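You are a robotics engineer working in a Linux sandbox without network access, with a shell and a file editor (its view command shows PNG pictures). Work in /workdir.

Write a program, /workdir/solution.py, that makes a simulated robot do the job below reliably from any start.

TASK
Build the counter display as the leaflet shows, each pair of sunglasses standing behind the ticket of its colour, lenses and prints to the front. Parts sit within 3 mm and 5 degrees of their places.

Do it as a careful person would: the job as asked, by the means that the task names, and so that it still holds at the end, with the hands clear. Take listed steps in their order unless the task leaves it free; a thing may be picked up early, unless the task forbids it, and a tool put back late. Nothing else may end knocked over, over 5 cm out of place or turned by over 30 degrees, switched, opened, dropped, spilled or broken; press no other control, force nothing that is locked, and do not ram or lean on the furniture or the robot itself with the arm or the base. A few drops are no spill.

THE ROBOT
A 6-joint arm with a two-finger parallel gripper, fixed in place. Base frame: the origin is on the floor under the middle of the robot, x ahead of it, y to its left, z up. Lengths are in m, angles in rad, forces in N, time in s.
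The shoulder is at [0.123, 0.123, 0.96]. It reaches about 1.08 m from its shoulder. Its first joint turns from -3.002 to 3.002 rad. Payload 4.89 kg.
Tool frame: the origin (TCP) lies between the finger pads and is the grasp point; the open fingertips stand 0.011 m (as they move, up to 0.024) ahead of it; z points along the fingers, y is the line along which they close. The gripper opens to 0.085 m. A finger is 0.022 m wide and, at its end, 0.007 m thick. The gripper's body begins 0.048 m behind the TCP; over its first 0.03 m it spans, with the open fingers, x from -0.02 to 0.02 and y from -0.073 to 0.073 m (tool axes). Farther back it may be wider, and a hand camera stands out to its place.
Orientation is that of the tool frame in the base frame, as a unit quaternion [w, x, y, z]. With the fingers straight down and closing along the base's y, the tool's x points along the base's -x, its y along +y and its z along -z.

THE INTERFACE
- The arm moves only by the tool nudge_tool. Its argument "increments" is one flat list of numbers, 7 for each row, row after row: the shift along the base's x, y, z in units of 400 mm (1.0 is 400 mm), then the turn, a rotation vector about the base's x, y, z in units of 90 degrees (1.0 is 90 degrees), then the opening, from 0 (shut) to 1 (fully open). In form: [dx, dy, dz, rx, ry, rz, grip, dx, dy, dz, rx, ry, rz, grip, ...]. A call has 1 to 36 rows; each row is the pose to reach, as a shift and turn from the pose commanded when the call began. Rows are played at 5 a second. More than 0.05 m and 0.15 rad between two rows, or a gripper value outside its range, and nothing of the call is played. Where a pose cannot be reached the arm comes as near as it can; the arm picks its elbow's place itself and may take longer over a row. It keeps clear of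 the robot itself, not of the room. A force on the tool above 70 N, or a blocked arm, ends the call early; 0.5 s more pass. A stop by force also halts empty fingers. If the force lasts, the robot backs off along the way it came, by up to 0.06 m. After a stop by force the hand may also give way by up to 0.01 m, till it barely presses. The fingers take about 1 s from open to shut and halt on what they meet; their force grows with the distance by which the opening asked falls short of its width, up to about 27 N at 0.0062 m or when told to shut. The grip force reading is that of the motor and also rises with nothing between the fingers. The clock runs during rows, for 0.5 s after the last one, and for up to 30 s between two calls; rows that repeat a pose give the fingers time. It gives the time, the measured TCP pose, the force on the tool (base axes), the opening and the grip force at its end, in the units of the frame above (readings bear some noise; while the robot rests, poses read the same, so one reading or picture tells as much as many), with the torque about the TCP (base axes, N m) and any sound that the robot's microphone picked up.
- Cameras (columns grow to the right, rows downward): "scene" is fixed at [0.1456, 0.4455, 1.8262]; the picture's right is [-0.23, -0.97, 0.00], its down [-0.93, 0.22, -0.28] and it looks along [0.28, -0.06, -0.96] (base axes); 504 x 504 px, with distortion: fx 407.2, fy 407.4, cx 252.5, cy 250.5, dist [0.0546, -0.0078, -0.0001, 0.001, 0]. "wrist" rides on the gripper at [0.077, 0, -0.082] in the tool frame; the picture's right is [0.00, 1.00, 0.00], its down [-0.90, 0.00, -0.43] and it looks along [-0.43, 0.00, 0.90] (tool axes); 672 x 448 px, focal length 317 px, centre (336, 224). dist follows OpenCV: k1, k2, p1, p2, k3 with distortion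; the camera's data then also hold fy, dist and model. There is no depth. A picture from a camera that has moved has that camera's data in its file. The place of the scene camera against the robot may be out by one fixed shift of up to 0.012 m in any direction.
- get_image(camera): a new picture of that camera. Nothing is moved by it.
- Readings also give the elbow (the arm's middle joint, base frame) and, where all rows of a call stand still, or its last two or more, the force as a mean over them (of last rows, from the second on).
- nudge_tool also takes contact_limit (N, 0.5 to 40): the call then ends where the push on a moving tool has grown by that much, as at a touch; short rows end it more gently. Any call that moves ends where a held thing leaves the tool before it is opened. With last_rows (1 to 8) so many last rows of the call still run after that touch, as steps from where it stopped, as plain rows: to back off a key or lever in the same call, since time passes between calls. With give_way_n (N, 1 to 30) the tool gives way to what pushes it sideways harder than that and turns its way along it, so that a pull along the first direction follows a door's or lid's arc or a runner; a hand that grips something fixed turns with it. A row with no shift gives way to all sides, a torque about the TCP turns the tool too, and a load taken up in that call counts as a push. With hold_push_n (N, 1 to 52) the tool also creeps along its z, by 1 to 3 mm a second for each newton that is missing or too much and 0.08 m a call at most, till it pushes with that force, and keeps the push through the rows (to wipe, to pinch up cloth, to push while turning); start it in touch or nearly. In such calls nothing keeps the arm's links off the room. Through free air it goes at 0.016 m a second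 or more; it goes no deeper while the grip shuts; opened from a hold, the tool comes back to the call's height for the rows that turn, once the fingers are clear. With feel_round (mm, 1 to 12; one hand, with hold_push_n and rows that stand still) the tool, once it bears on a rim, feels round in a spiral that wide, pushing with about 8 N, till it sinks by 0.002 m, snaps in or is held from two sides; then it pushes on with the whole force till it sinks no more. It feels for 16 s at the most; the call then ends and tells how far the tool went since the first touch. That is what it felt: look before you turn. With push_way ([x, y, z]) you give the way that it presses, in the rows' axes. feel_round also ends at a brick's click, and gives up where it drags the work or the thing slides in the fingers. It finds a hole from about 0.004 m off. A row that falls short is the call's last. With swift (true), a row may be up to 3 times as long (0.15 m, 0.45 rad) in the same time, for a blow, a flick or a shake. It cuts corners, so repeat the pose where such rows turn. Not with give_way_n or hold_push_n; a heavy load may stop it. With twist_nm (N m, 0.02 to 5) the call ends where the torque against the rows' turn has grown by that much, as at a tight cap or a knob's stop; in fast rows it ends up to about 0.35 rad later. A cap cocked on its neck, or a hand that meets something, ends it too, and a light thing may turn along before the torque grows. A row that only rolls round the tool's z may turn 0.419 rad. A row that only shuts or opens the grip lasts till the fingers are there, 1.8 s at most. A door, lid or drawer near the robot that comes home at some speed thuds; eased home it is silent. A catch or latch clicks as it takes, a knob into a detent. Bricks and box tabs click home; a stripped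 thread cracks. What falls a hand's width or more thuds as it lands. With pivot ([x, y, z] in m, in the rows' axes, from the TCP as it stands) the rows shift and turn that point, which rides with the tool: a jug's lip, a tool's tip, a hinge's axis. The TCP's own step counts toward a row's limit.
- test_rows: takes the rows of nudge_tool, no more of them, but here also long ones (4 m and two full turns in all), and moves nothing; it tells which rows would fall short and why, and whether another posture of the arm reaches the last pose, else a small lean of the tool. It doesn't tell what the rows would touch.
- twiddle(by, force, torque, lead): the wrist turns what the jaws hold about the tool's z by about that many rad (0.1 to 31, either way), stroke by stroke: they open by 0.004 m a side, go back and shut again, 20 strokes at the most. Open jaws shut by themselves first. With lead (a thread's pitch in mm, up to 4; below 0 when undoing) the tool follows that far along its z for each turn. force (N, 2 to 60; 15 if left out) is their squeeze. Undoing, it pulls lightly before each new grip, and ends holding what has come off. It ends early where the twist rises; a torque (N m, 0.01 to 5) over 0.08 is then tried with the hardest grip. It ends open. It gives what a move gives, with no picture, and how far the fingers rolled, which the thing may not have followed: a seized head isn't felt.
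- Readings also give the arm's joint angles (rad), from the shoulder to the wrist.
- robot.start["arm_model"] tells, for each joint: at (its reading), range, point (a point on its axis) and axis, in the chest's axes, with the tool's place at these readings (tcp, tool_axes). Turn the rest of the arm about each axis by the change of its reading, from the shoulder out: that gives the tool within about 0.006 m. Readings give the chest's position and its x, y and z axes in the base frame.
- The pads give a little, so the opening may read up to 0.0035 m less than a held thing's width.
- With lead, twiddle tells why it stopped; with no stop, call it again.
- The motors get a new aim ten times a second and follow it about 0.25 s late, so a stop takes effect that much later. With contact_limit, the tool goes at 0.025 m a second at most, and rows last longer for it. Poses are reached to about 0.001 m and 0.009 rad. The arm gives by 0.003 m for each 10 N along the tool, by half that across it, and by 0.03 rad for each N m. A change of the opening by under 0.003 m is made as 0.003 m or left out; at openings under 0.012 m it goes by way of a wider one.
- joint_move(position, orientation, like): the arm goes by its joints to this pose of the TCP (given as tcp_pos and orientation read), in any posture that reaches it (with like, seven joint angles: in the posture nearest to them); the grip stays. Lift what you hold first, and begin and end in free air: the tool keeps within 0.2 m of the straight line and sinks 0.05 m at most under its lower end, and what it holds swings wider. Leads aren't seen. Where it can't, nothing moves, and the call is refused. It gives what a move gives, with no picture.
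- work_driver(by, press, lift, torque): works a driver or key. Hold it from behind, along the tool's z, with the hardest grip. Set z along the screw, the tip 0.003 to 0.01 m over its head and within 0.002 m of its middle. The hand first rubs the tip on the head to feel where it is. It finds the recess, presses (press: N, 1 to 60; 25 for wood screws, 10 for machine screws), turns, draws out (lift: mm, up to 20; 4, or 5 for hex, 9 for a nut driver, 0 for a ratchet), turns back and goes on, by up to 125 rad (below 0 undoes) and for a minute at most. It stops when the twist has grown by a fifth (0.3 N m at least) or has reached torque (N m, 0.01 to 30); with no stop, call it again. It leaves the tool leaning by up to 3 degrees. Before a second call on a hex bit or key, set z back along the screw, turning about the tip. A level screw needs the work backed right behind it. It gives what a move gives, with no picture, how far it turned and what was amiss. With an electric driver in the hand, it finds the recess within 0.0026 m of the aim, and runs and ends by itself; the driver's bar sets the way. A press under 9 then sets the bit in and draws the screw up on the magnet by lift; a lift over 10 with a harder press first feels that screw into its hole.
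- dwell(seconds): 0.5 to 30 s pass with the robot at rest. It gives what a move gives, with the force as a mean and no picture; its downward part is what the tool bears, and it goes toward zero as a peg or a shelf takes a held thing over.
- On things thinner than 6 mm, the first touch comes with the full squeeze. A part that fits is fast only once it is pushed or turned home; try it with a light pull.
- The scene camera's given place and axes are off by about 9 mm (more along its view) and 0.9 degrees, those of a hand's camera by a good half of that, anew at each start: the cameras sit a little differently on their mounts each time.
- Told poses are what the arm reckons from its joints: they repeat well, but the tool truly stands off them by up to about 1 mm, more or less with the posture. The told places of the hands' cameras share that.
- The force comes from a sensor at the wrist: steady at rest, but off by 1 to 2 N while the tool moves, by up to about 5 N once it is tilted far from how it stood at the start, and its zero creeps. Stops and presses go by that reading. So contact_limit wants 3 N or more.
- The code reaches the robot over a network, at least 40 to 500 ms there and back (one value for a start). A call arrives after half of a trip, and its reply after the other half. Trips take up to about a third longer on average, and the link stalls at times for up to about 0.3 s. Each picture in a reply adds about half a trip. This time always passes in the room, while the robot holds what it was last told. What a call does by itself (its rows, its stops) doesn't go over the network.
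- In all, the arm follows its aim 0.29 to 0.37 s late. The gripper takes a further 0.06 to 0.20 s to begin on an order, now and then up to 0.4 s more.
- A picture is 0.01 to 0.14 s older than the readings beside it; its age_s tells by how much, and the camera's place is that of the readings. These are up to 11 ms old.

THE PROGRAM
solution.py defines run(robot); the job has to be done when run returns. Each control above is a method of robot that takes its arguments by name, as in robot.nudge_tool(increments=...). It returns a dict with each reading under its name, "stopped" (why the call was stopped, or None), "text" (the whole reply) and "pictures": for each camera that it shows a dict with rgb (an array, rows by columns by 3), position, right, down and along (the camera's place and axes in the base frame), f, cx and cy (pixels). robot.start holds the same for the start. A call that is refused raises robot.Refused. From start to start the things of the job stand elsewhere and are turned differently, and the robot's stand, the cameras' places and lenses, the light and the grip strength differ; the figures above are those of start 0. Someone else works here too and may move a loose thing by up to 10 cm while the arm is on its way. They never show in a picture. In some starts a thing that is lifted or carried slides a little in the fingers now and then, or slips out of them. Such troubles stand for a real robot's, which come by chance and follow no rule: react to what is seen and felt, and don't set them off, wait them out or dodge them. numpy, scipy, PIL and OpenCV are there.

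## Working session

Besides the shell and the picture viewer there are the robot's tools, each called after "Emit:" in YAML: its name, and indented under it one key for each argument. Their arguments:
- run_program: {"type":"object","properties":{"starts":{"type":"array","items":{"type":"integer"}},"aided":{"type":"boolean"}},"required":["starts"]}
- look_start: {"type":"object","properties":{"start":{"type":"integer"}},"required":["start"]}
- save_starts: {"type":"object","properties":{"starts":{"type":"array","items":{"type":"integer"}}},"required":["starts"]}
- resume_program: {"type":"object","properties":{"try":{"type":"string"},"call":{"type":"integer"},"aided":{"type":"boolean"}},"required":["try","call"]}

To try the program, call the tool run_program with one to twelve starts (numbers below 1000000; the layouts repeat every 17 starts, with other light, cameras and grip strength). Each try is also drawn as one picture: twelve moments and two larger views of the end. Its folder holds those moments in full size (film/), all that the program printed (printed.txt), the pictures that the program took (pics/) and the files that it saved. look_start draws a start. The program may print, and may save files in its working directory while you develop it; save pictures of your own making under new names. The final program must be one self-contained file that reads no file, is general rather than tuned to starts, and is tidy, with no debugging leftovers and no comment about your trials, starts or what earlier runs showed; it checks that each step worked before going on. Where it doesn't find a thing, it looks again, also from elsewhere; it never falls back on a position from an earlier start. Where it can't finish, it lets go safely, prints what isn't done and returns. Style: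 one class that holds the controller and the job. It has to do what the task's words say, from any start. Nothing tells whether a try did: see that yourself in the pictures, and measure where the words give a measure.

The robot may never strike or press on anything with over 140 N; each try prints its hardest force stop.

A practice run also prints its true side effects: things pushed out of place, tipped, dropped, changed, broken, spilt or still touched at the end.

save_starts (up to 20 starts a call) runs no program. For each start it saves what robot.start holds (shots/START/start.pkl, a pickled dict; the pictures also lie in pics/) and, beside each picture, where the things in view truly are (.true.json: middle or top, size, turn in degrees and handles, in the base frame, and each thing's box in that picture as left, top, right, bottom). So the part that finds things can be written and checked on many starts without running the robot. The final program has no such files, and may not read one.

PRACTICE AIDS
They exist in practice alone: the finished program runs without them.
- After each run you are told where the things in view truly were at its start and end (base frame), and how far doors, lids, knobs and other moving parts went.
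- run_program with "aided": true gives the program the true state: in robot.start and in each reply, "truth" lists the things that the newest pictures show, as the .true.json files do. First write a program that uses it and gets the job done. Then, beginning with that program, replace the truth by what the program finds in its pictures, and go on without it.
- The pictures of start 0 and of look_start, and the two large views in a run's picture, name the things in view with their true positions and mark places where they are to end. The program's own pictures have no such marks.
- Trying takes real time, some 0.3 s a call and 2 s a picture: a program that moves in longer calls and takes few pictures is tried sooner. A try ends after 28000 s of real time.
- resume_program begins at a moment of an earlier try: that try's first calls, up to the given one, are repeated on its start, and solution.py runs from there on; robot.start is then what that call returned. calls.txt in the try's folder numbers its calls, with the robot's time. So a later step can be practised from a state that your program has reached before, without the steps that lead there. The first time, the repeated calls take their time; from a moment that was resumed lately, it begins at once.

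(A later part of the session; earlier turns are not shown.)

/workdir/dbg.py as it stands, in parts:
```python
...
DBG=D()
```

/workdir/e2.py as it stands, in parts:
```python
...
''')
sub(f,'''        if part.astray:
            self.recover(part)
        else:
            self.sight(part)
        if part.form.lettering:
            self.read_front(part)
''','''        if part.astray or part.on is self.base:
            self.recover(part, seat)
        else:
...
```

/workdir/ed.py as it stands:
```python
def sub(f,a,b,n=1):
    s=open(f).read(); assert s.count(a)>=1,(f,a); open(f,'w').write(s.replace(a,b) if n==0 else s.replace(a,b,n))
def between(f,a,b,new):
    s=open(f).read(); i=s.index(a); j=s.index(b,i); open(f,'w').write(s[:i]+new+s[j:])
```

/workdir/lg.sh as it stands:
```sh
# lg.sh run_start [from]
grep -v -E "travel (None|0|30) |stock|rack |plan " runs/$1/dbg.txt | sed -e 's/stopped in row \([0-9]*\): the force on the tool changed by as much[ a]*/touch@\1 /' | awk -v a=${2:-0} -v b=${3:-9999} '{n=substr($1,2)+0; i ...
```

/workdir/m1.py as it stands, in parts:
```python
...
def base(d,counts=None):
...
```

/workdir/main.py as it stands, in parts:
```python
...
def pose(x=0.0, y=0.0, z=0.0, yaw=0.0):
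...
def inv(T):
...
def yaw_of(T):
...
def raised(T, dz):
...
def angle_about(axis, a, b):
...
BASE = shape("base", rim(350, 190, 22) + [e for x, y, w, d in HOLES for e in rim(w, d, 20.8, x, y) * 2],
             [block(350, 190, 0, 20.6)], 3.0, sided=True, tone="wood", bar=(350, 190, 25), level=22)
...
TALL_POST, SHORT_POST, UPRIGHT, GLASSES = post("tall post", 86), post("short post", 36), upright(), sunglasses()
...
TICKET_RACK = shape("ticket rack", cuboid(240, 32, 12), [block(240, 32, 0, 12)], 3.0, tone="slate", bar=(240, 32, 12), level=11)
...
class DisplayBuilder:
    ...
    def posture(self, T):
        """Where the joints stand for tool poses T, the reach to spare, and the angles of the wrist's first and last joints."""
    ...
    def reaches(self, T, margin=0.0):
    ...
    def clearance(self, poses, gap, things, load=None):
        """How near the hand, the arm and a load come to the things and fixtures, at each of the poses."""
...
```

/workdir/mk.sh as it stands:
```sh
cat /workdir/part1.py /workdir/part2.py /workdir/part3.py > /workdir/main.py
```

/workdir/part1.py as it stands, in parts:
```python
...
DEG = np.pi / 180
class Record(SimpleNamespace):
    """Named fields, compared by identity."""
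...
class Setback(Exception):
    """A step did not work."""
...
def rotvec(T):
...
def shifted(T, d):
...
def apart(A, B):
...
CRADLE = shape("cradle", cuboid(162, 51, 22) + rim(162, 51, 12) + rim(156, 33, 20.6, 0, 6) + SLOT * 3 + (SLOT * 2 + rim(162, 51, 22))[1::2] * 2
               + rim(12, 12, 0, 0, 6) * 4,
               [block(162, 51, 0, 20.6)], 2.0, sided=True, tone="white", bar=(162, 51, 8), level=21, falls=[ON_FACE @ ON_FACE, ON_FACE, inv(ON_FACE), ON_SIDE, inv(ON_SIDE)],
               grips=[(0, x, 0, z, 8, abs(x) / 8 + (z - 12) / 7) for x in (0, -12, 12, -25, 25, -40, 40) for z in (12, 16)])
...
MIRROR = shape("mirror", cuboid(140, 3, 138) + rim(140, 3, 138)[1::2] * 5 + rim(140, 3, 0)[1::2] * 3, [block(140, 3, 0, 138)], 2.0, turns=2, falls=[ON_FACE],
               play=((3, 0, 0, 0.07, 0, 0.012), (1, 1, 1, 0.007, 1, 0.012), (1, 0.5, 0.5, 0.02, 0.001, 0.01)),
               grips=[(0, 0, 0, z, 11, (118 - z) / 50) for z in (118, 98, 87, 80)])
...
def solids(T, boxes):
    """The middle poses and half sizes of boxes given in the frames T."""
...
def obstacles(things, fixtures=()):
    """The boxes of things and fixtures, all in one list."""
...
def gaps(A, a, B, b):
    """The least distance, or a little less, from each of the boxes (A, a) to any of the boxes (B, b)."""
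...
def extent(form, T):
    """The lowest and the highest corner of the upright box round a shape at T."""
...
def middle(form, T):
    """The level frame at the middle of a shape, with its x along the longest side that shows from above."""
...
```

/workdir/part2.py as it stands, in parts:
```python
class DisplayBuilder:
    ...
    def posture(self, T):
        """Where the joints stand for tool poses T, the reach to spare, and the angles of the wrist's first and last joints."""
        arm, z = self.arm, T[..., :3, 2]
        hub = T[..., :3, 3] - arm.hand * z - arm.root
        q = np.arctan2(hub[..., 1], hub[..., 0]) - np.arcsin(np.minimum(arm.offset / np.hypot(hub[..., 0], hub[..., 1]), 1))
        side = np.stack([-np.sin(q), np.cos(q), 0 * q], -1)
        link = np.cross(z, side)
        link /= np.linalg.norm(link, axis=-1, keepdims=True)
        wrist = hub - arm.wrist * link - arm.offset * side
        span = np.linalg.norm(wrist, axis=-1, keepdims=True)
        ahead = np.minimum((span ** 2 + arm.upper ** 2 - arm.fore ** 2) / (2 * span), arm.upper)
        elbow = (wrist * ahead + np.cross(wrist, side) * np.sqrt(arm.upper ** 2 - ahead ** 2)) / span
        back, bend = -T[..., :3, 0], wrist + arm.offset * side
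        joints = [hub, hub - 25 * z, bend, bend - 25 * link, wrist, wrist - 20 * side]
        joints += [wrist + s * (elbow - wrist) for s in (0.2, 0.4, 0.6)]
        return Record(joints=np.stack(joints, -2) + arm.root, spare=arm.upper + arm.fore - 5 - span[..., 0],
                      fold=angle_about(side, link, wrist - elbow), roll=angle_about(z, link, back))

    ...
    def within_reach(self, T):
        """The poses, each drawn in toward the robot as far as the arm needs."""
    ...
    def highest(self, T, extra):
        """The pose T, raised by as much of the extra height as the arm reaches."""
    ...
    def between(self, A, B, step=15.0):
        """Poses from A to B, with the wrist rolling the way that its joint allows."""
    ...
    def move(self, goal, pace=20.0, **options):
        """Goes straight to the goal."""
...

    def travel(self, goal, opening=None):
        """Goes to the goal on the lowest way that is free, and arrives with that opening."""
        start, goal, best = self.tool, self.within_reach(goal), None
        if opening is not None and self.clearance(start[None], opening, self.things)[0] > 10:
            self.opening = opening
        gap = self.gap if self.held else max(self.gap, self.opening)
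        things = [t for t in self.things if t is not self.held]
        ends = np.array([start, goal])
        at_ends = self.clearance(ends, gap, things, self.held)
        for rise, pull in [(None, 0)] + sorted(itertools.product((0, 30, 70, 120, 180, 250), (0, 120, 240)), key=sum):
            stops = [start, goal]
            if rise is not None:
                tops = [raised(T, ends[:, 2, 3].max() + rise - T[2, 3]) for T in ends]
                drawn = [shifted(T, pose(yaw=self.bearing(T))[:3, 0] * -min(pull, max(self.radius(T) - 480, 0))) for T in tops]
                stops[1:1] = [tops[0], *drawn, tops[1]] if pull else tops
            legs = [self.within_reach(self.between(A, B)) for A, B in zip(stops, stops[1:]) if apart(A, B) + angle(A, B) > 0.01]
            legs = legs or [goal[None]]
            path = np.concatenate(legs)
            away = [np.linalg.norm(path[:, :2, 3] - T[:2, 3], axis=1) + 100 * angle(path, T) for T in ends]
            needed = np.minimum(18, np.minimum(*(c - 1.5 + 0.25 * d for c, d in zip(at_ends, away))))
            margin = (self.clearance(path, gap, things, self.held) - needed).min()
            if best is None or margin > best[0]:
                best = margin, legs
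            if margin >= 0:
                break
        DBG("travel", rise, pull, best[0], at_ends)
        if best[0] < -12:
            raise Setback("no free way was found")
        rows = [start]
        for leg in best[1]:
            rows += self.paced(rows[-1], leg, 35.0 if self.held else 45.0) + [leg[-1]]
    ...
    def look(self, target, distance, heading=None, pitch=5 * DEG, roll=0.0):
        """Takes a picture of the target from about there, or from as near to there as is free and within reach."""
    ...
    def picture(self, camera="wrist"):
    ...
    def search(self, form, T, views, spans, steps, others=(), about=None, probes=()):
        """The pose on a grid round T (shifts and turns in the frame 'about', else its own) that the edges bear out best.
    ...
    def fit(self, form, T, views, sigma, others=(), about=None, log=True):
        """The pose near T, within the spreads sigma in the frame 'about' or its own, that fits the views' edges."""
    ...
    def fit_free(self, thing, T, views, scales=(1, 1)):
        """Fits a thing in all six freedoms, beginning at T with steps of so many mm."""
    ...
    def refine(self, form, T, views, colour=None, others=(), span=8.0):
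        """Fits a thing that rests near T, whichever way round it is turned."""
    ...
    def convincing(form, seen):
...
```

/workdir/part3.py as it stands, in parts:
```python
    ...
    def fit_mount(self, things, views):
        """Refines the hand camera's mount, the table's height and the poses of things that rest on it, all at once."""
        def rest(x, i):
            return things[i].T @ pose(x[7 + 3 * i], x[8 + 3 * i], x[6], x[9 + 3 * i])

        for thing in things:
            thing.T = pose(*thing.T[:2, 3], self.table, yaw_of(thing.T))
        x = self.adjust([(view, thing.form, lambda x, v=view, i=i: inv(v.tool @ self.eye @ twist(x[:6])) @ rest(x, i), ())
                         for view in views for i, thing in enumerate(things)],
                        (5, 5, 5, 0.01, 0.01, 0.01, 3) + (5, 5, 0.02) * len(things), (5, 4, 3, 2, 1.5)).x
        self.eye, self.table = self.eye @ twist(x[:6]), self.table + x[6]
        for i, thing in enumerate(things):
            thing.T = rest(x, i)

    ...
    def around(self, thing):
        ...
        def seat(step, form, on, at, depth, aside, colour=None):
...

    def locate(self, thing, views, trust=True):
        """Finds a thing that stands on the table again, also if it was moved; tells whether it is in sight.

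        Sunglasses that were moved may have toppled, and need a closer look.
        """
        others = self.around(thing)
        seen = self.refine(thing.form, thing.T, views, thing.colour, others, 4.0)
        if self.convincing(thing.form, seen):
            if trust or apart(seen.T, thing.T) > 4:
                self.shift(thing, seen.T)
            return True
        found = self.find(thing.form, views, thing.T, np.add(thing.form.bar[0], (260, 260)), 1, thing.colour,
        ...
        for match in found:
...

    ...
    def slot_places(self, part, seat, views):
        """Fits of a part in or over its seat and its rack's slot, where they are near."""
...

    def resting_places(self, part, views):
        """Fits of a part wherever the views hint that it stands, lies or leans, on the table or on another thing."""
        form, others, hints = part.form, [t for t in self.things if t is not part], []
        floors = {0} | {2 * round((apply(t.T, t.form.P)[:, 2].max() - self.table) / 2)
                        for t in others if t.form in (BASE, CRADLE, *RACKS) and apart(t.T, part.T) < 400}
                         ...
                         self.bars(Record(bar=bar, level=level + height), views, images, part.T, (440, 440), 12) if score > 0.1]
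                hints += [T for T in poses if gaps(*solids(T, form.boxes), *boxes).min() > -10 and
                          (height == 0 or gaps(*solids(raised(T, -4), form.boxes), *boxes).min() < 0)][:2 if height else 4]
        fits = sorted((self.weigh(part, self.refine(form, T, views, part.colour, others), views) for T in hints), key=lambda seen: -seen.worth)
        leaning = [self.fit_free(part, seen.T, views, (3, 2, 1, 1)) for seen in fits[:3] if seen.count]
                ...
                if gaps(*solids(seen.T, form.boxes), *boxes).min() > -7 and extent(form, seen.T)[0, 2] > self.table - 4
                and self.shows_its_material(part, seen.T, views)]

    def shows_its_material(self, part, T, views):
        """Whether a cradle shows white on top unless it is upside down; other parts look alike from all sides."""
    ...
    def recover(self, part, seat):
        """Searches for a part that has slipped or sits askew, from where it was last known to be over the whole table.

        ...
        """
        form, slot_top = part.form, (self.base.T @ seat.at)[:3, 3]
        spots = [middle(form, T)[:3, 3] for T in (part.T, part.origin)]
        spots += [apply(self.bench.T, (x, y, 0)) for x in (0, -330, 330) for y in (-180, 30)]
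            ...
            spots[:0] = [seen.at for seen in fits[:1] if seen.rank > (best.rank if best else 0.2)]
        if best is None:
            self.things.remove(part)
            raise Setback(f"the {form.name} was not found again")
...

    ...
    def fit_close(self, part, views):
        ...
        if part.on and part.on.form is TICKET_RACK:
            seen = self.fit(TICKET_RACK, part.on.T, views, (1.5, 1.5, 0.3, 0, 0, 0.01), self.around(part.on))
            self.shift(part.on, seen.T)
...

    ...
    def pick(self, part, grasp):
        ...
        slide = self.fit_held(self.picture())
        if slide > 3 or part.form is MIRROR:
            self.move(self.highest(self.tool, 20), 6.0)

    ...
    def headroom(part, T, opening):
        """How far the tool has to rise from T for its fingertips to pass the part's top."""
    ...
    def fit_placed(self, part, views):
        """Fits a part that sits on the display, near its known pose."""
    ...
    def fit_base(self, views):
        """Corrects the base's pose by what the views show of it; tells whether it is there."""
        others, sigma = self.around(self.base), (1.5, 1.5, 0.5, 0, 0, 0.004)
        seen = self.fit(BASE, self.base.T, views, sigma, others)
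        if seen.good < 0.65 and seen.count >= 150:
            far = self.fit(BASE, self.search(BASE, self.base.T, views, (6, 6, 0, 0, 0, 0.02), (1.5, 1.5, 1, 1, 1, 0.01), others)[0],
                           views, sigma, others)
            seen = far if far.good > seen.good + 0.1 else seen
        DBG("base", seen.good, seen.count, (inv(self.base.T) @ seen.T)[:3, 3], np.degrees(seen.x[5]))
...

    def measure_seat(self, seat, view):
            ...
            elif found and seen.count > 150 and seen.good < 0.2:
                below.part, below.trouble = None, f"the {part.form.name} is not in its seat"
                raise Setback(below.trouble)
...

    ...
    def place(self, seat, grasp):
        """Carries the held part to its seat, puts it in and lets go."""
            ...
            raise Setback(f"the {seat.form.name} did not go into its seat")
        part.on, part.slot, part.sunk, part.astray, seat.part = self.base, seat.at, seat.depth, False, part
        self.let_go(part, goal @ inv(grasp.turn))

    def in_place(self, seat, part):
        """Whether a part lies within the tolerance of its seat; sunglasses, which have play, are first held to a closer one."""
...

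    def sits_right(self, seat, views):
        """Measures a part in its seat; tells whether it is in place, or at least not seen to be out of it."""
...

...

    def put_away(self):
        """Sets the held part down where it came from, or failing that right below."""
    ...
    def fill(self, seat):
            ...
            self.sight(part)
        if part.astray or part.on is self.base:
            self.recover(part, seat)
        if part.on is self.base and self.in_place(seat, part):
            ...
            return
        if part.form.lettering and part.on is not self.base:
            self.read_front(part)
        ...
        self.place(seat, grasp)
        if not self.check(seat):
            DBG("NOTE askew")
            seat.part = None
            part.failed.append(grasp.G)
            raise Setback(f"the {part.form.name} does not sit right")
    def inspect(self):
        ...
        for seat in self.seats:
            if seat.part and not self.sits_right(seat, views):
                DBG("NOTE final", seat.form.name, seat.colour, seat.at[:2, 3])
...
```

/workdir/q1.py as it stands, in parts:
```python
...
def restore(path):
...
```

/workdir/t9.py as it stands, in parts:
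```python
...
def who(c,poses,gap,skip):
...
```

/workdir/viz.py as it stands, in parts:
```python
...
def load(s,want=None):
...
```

```bash
cd /workdir; python3 - <<'EOF'
from ed import *
f='part2.py'
sub(f,"fold=angle_about(side, link, wrist - elbow), roll","fold=(angle_about(side, link, wrist - elbow) + 2) % (2 * np.pi) - 2, roll")
sub(f,'''            if best is None or margin > best[0]:
''','''            if best is None or margin > best[0] + 2 or margin >= 0:
''')
f='part3.py'
sub(f,"seen = self.refine(thing.form, thing.T, views, thing.colour, others, 4.0)","seen = self.refine(thing.form, self.on_table(thing.T), views, thing.colour, others, 4.0)")
sub(f,'''    def locate(self, thing''','''    def on_table(self, T):
        return pose(*T[:2, 3], self.table, yaw_of(T))

    def locate(self, thing''')
sub(f,"thing.T = pose(*thing.T[:2, 3], self.table, yaw_of(thing.T))","thing.T = self.on_table(thing.T)")
sub(f,"seen = self.fit(TICKET_RACK, part.on.T, views, (1.5, 1.5, 0.3, 0, 0, 0.01)","seen = self.fit(TICKET_RACK, self.on_table(part.on.T), views, (1.5, 1.5, 0, 0, 0, 0.01)")
sub(f,'''        others, sigma = self.around(self.base), (1.5, 1.5, 0.5, 0, 0, 0.004)
        seen = self.fit(BASE, self.base.T, views, sigma, others)
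''','''        T, others, sigma = self.on_table(self.base.T), self.around(self.base), (1.5, 1.5, 0.5, 0, 0, 0.004)
        seen = self.fit(BASE, T, views, sigma, others)
''')
sub(f,'''            far = self.fit(BASE, self.search(BASE, self.base.T, views, (6, 6, 0, 0, 0, 0.02), (1.5, 1.5, 1, 1, 1, 0.01), others)[0],
                           views, sigma, others)
''','''            T = self.search(BASE, T, views, (6, 6, 0, 0, 0, 0.02), (1.5, 1.5, 1, 1, 1, 0.01), others)[0]
            far = self.fit(BASE, T, views, sigma, others)
''')
EOF
sh mk.sh; python3 ch.py 038_start79 cradle 280 430; sh lg.sh 038_start80 645 660 | cut -c1-200; python3 tr.py 038_start80 "blue sun" 650 652 653 654 655 656 657 659; cat t9.py | head -30
```

```text
300 display cradle [ 276. -106.   34.] yaw -22 tilt 1
302 display cradle [ 140. -123.   11.] yaw 0 tilt 0
319 display cradle [283.  23.  42.] yaw 175 tilt 0
321 display cradle [282.   2.  11.] yaw 175 tilt 0
336 display cradle [281.   1.  41.] yaw 175 tilt 0
338 display cradle [-74. -82. 190.] yaw -6 tilt 0
339 display cradle [ -86. -106.   70.] yaw 0 tilt 0
343 display cradle [-86. -61.  71.] yaw 0 tilt 1
344 display cradle [-86. -62.  66.] yaw 0 tilt 0
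348 display cradle [-86. -61.  59.] yaw 0 tilt 1
349 display cradle [-86. -61.  53.] yaw 0 tilt 1
363 display cradle [227. 210.  41.] yaw 162 tilt 0
365 display cradle [ 97. -47. 251.] yaw -25 tilt 1
366 display cradle [ 81. -95.  71.] yaw 0 tilt 0
370 display cradle [ 84. -63.  72.] yaw 0 tilt 0
371 display cradle [ 85. -63.  66.] yaw 0 tilt 0
373 display cradle [ 84. -63.  53.] yaw 0 tilt 0
387 display cradle [291. 111.  41.] yaw 175 tilt 0
389 display cradle [296. 105.  11.] yaw 173 tilt 0
404 display cradle [296. 105.  40.] yaw 172 tilt 0
406 display cradle [-32. -41. 260.] yaw -23 tilt 4
407 display cradle [-87. -44. 141.] yaw 0 tilt 0
409 display cradle [-86. -45. 121.] yaw 0 tilt 0
411 display cradle [-86.  10. 121.] yaw 0 tilt 1
412 display cradle [-85.  11. 116.] yaw 0 tilt 0
416 display cradle [-86.  10. 103.] yaw 0 tilt 1
#646 held sunglasses  (0.39 0.72 [0.12 0.02 -0.22] 0.09) (0.48 0.74 [0.56 0.05 -0.73] 0.31) SLID
#648 held sunglasses  (0.46 0.76 [-0.01 0.04 0.01] 0.02) 
#648 base 1.00 5 [0.39 0.00 0.07] 0.00
#648 carrier cradle 0.98 130 [-0.73 0.34 0.29] [-0.10 -0.06 -0.07]
#650 align [0.68 0.20 0.19]
#651 align [-0.62 -0.20 -0.41]
#652 align [-0.12 0.80 0.89]
#653 align [0.18 -0.80 -0.51]
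#654 insert (0 -0.80) 1.79 [-1.60 -0.40 -0.10] [-0.47 -0.73 1.90]
#659 base 0.89 117 [0.34 0.13 0.10] -0.05
#659 placed cradle 749 (0.79 0.65 [-0.62 -1.08 -0.04] [1.85 -0.09 0.23]) (0.79 0.65 [-0.62 -1.08 -0.04] [1.85 -0.09 0.23])
#659 placed sunglasses 1123 (0.74 0.50 [1.05 -3.75 0.27] [0.95 0.06 0.34]) (0.81 0.50 [0.94 -2.99 0.33] [2.89 -0.21 -0.03])
#659 NOTE askew
#659 SETBACK the sunglasses does not sit right
#659 ===== sunglasses blue [-85.0 -56.0 58.0]
650 blue sunglasses [-83.7 -56.   89. ] yaw 0.0 tilt 1
652 blue sunglasses [-85.1 -56.   90. ] yaw 0.0 tilt 1
653 blue sunglasses [-83.6 -57.4  88. ] yaw 0.0 tilt 1
654 blue sunglasses [-84.3 -56.7  82. ] yaw 0.0 tilt 0
655 blue sunglasses [-84.2 -59.5  82. ] yaw 0.0 tilt 3
656 blue sunglasses [-84.2 -59.5  82. ] yaw 0.0 tilt 3
657 blue sunglasses [-84.2 -59.5  82. ] yaw 0.0 tilt 3
659 blue sunglasses [-84.2 -59.5  82. ] yaw 0.0 tilt 3
from viz import *
from q1 import restore
def who(c,poses,gap,skip):
    fx=c.fixtures;out=[]
    for i,f in enumerate(fx):
        for j in range(len(f[0])):
            c.fixtures=[(f[0][j:j+1],f[1][j:j+1])];out.append(('fix%d.%d'%(i,j),c.clearance(poses,gap,[]).min()))
    c.fixtures=[]
    for t in c.things:
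        if t is not skip: out.append((t.form.name+str(t.colour or ''),c.clearance(poses,gap,[t]).min()))
    c.fixtures=fx
    return [(n,round(float(d))) for n,d in out if d<10]
if __name__=='__main__':
  c=restore('runs/017_start37/state240.pkl');part=[t for t in c.things if t.form is SHORT_POST and not t.on][0]
  for cost,G,w in c.grasps(part.form):
    T=part.T@G
    if c.posture(T).spare>5 and cost<9: print('%.1f'%cost,G[:3,3],who(c,np.array([T,raised(T,30)]),w+8,part))
  for t in c.things:
    if apart(t.T,part.T)<200: print(t.form.name,(inv(pose(*part.T[:3,3],c.bearing(part.T)))@t.T)[:3,3])
  c=restore('runs/017_start35/state317.pkl');thing=[t for t in c.things if t.form is CRADLE and not t.on][0]
  side=-1;start=thing.T;wall,top,depth=(6+16.5*side,22,4.5)
  for tilt, flip in itertools.product((10, 20, 30, 40, 50), (1, -1)):
    hook = pose(0, wall - side * (depth * np.tan(tilt * DEG) + 4), top - depth, flip * side * 90 * DEG)
    T = start @ hook @ turn("y", flip * tilt * DEG) @ DOWN @ pose(11 * flip, 0, -fingertip(60))
    print(tilt,flip,c.posture(T).spare,c.posture(T).roll,who(c,np.array([T,raised(T,30)]),60,thing))
  seat=[s for s in c.seats if not s.part][0]
  for d in range(15,200,15):
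    thing.T=start@pose(0,-d);print(d,getattr(c.plan_grasp(thing,seat),'cost',None),end='; ')
```

```bash
cd /workdir; sh lg.sh 038_start80 706 730 | grep -v recover | cut -c1-170 | head -20; cat > y2.py <<'EOF'
from viz import *
from q1 import restore
from t9 import who
c0,V,F,L=load('runs/038_start80',{714})
c=restore('runs/038_start80/state699.pkl');part=[t for t in c.things if t.form is GLASSES and t.colour=='yellow'][0]
f=[f for f in F if f['n']==714][-1];c.tool=V[714].tool;c.held=part;part.T=f['T'];c.grip=inv(c.tool)@part.T;c.gap=6.4;c.opening=0
for x in range(-550,551,50):
    goal=c.bench.edge@pose(x,24,0,np.pi);T=raised(goal@inv(c.grip),33);p=c.posture(T)
    print(x,(inv(c.bench.T)@goal)[:2,3],c.reaches(T),'fold %.2f roll %.2f'%(p.fold,p.roll),who(c,T[None],6.4,part))
print(c.clearance(np.array([raised(c.tool,z) for z in (0,5,10,20,30,50,80,120)]),6.4,[t for t in c.things if t is not part],part))
print([who(c,raised(c.tool,z)[None],6.4,part) for z in (0,10,30,50,80,120)],(inv(c.bench.T)@c.tool)[:3])
EOF
python3 y2.py
```

```text
#706 NOTE stand up 14.8 [-0.00 -0.00 1.00] [-275.5 -275.8] [[0.00 -1.00 -0.00] [0.00 20.4 33.5]]
#706 grasp 1.46 [0.00 20.4 33.5] 90.0 24.0
#708 pregrasp 0.62 569 [0.39 0.07 0.15] [0.03 -0.14 0.00]
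#711 gripped 6.50 6.00 [-1.30 0.20 -0.20] [-0.11 0.16 0.19]
#712 anchor 0.51 424 [0.56 0.10 -0.76] -0.05
#714 held sunglasses  (0.34 0.55 [0.08 -0.20 -0.43] 0.12) 
#714 travel 250 240 -18.0 [4.86 26.9]
#714 SETBACK no free way was found
#716 held sunglasses  (0.34 0.53 [0.05 -0.18 -0.35] 0.07) 
#717   move touch@19 [0.46 0.43 6.38] gap 6.50 F [-2.00 -0.60 -0.20] ()
#717 rested [-2.00 -0.60 -0.20] [0.13 0.52 -0.71]
#719 ===== sunglasses yellow [85.0 -56.0 58.0]
#726 NOTE stand up 14.7 [-0.00 -0.00 1.00] [-275.5 -275.8] [[0.00 -1.00 -0.00] [0.00 20.4 33.5]]
#726 grasp 1.39 [0.00 20.4 33.5] 90.0 24.0
#728 pregrasp 0.58 569 [0.13 -0.52 0.08] [-0.04 0.23 0.00]
-550 [-550.41 -282.01] True fold 2.26 roll 1.57 [('fix1.1', -22)]
-500 [-500.43 -280.83] True fold 2.43 roll 1.57 []
-450 [-450.44 -279.66] True fold 2.58 roll 1.57 []
-400 [-400.45 -278.48] True fold 2.70 roll 1.57 []
-350 [-350.47 -277.31] True fold 2.83 roll 1.57 []
-300 [-300.48 -276.14] True fold 2.95 roll 1.57 []
-250 [-250.49 -274.96] True fold 3.07 roll 1.57 []
-200 [-200.51 -273.79] False fold 3.19 roll 1.57 []
-150 [-150.52 -272.61] False fold 3.32 roll 1.57 []
-100 [-100.54 -271.44] False fold 3.46 roll 1.57 []
-50 [ -50.55 -270.26] False fold 3.60 roll 1.57 []
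0 [  -0.56 -269.09] False fold 3.75 roll 1.57 []
50 [  49.42 -267.92] False fold 3.90 roll 1.57 []
100 [  99.41 -266.74] False fold 4.04 roll 1.57 []
150 [ 149.4  -265.57] False fold 4.12 roll 1.57 []
200 [ 199.38 -264.39] False fold 4.11 roll 1.57 [('sunglassespink', 9)]
250 [ 249.37 -263.22] False fold 4.02 roll 1.57 [('sunglassespink', 0)]
300 [ 299.35 -262.05] False fold 3.87 roll 1.57 []
350 [ 349.34 -260.87] False fold 3.72 roll 1.57 []
400 [ 399.33 -259.7 ] False fold 3.57 roll 1.57 []
450 [ 449.31 -258.52] False fold 3.43 roll 1.57 []
500 [ 499.3  -257.35] False fold 3.29 roll 1.56 []
550 [ 549.28 -256.17] False fold 3.16 roll 1.56 []
[  4.86   4.55  -0.45 -10.45 -14.59 -14.56   9.32  48.69]
[[], [], [], [], [], []] [[  0.98   0.1   -0.18 229.74]
 [  0.1   -0.99  -0.01 -13.4 ]
 [ -0.18  -0.01  -0.98  76.78]]
```

```bash
cd /workdir; cp part1.py p1_v9.py; cp part2.py p2_v9.py; cp part3.py p3_v9.py; python3 - <<'EOF'
from ed import *
f='part3.py'
sub(f,'''    def resting_places(self, part, views):
        """Fits of a part wherever the views hint that it stands, lies or leans, on the table or on another thing."""
        form, others, hints = part.form, [t for t in self.things if t is not part], []
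''','''    def rests(self, part, T):
        """Whether a part at T would bear on the table or on another thing."""
        boxes = obstacles([t for t in self.things if t is not part], self.fixtures[1:])
        return extent(part.form, T)[0, 2] < self.table + 4 or gaps(*solids(raised(T, -4), part.form.boxes), *boxes).min() < 0

    def resting_places(self, part, views, expected):
        """Fits of a part where it is expected and where the views hint that it stands, lies or leans."""
        form, others, hints = part.form, [t for t in self.things if t is not part], [expected] * (expected is not None)
''')
sub(f,'''                hints += [T for T in poses if gaps(*solids(T, form.boxes), *boxes).min() > -10 and
                          (height == 0 or gaps(*solids(raised(T, -4), form.boxes), *boxes).min() < 0)][:2 if height else 4]
''','''                hints += [T for T in poses if gaps(*solids(T, form.boxes), *boxes).min() > -10 and self.rests(part, T)][:2 if height else 4]
''')
sub(f,'''                and self.shows_its_material(part, seen.T, views)]''','''                and self.rests(part, seen.T) and self.shows_its_material(part, seen.T, views)]''')
between(f,'''        form, slot_top = part.form, (self.base.T @ seat.at)[:3, 3]
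''','''        if best is None:
            self.things.remove(part)''','''        def lead(T, glimpsed=False):
            at, expected = middle(form, T)[:3, 3], T if glimpsed or self.rests(part, T) else None
            if expected is None:
                at[2] = (in_seat[2] if np.linalg.norm((in_seat - at)[:2]) < 120 else self.table) + form.size[2] / 2
            return Record(at=at, expected=expected, glimpsed=glimpsed)

        form, in_seat = part.form, (self.base.T @ seat.at)[:3, 3]
        leads = [lead(T) for T in (part.T, part.origin, *(self.bench.T @ pose(x, y, 300) for x in (0, -330, 330) for y in (-180, 30)))]
        self.move(self.highest(self.tool, 25))
        visited, best = [], None
        while leads and len(visited) < 14 and (best is None or leads[0].glimpsed):
            spot = leads.pop(0)
            if any(np.linalg.norm(spot.at - other.at) < 45 and other.glimpsed >= spot.glimpsed for other in visited):
                continue
            visited.append(spot)
            part.T = pose(*spot.at[:2], self.table, yaw_of(self.bench.T))
            views = [self.look(spot.at, distance, None, pitch * DEG, roll * DEG)
                     for distance, pitch, roll in ((320, 5, 0), (230, 15, 25), (230, 15, -25))]
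            fits = self.slot_places(part, seat, views)
            if not any(seen.good > 0.75 and seen.worth > 0.5 for seen in fits):
                fits += self.resting_places(part, views, spot.expected)
            for seen in fits:
                seen.rank = (seen.worth + 0.25 * (seen.good - 0.5)) * seen.count / (seen.count + 60)
                seen.off = middle(form, seen.T)[:3, 3] - spot.at
            fits = sorted((seen for seen in fits if self.convincing(form, seen)), key=lambda seen: -seen.rank)
            DBG("NOTE recover", *[(seen.good, seen.worth, seen.count, seen.place[0] and seen.place[0].form.name, seen.off, seen.T[2, :3].round(1)) for seen in fits[:3]])
            for seen in fits:
                sure = seen.rank > 0.33 and (seen.good + seen.worth > 1 or form is GLASSES)
                if sure and np.linalg.norm(seen.off) < 50 and (best is None or seen.rank > best.rank):
                    best = seen
            leads[:0] = [lead(seen.T, True) for seen in fits[:1] if seen.rank > (best.rank if best else 0.2)]
''')
# checks
between(f,'''    def sits_right(self, seat, views):''','''    def put_away(self):''','''    def sits_right(self, seat, part, views):
        """Measures a part in its seat; tells whether it is in place, or at least not seen to be out of it."""
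        ideal = self.base.T @ seat.at
        seen = free = self.fit_placed(part, views)
        if seen.count < 100:
            return True
        if part.colour or seen.good < 0.55 and part.form is not MIRROR:
            free = max((self.fit_free(part, raised(seen.T, h), views) for h in (0, min(seat.depth, 10) / 2)), key=lambda fit: fit.worth)
        show = lambda s: (s.good, s.worth, (inv(middle(part.form, ideal)) @ middle(part.form, s.T))[:3, 3], np.degrees(rotvec(inv(ideal) @ s.T)))
        DBG("placed", part.form.name, seen.count, show(seen), show(free))
        if free.worth + 0.25 * free.good > seen.worth + 0.25 * seen.good + 0.06:
            seen = free
        part.astray = not self.convincing(part.form, seen)
        if not part.astray:
            part.T = seen.T
        return not part.astray and self.in_place(seat, part)

    def check(self, seat, part):
        """Looks at a part in its seat from two sides, and marks the seat as filled if it is in place."""
        views = [self.picture(), self.look(middle(part.form, part.T)[:3, 3], 170 + part.form.size[2] / 2, self.heading, 38 * DEG)]
        self.fit_base(views)
        for below in seat.on:
            if below.form is CRADLE:
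                self.sits_right(below, below.part, views)
        if self.sits_right(seat, part, views):
            seat.part, part.astray = part, False
        return seat.part is part

''')
sub(f,"part.on, part.slot, part.sunk, part.astray, seat.part = self.base, seat.at, seat.depth, False, part","part.on, part.slot, part.sunk, part.astray = self.base, seat.at, seat.depth, False")
between(f,'''        if part.astray or part.on is self.base:
''','''        if part.form.lettering and part.on''','''        if part.astray:
            self.recover(part, seat)
        if part.on is self.base:
            if self.in_place(seat, part) and self.check(seat, part):
                return
            if part.astray:
                raise Setback(f"the {part.form.name} was not made out in its seat")
''')
sub(f,'''        if not self.check(seat):
            DBG("NOTE askew")
            seat.part = None
''','''        if not self.check(seat, part):
            DBG("NOTE askew")
''')
sub(f,"if seat.part and not self.sits_right(seat, views):","if seat.part and not self.sits_right(seat, seat.part, views):")
sub(f,'''                below.part, below.trouble = None, f"the''','''                part.astray, below.part, below.trouble = True, None, f"the''')
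sub(f,'''        if slide > 3 or part.form is MIRROR:
''','''        if slide > 3 and not part.on and self.headroom(part, self.tool, part.width) < 7:
            raise Setback(f"the {part.form.name} has slid to the fingertips")
        if slide > 3 or part.form is MIRROR:
''')
f='part2.py'
between(f,'''    def travel(self, goal, opening=None):''','''        ends = np.array([start, goal])''','''    def sidestep(self, gap, things):
        """Goes a little aside where something overhangs the hand or its load."""
        def room(step):
            aside = shifted(self.tool, step)
            way = [shifted(self.tool, s * step) for s in (0.25, 0.5, 0.75)] + [raised(aside, z) for z in range(0, 121, 15)]
            return min(self.clearance(self.within_reach(way), gap, things, self.held).min(), 3) - 0.02 * np.linalg.norm(step)

        if room(np.zeros(3)) < -4:
            step = max((pose(yaw=k * np.pi / 4)[:3, 0] * far for far in (0, 20, 40, 70) for k in range(8)), key=room)
            DBG("NOTE sidestep", step, room(np.zeros(3)), room(step))
            if room(step) > room(np.zeros(3)) + 4:
                self.move(self.within_reach(shifted(self.tool, step)), 8.0, contact_limit=8)

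    def travel(self, goal, opening=None):
        """Goes to the goal on the lowest way that is free, and arrives with that opening."""
        if opening is not None and self.clearance(self.tool[None], opening, self.things)[0] > 10:
            self.opening = opening
        gap = self.gap if self.held else max(self.gap, self.opening)
        things = [t for t in self.things if t is not self.held]
        if apart(self.tool, goal) > 80:
            self.sidestep(gap, things)
        start, goal, best = self.tool, self.within_reach(goal), None
''')
EOF
sh mk.sh; python3 -c "import main"; grep -n "seat.part\b" part3.py
```

```text
732:            seat.part, part.astray = part, False
733:        return seat.part is part
956:            if seat.part and not self.sits_right(seat, seat.part, views):
960:                    seat.part = None
965:            waiting = [seat for seat in self.seats if seat.step <= last_step and not seat.part and seat.tries < 8
```

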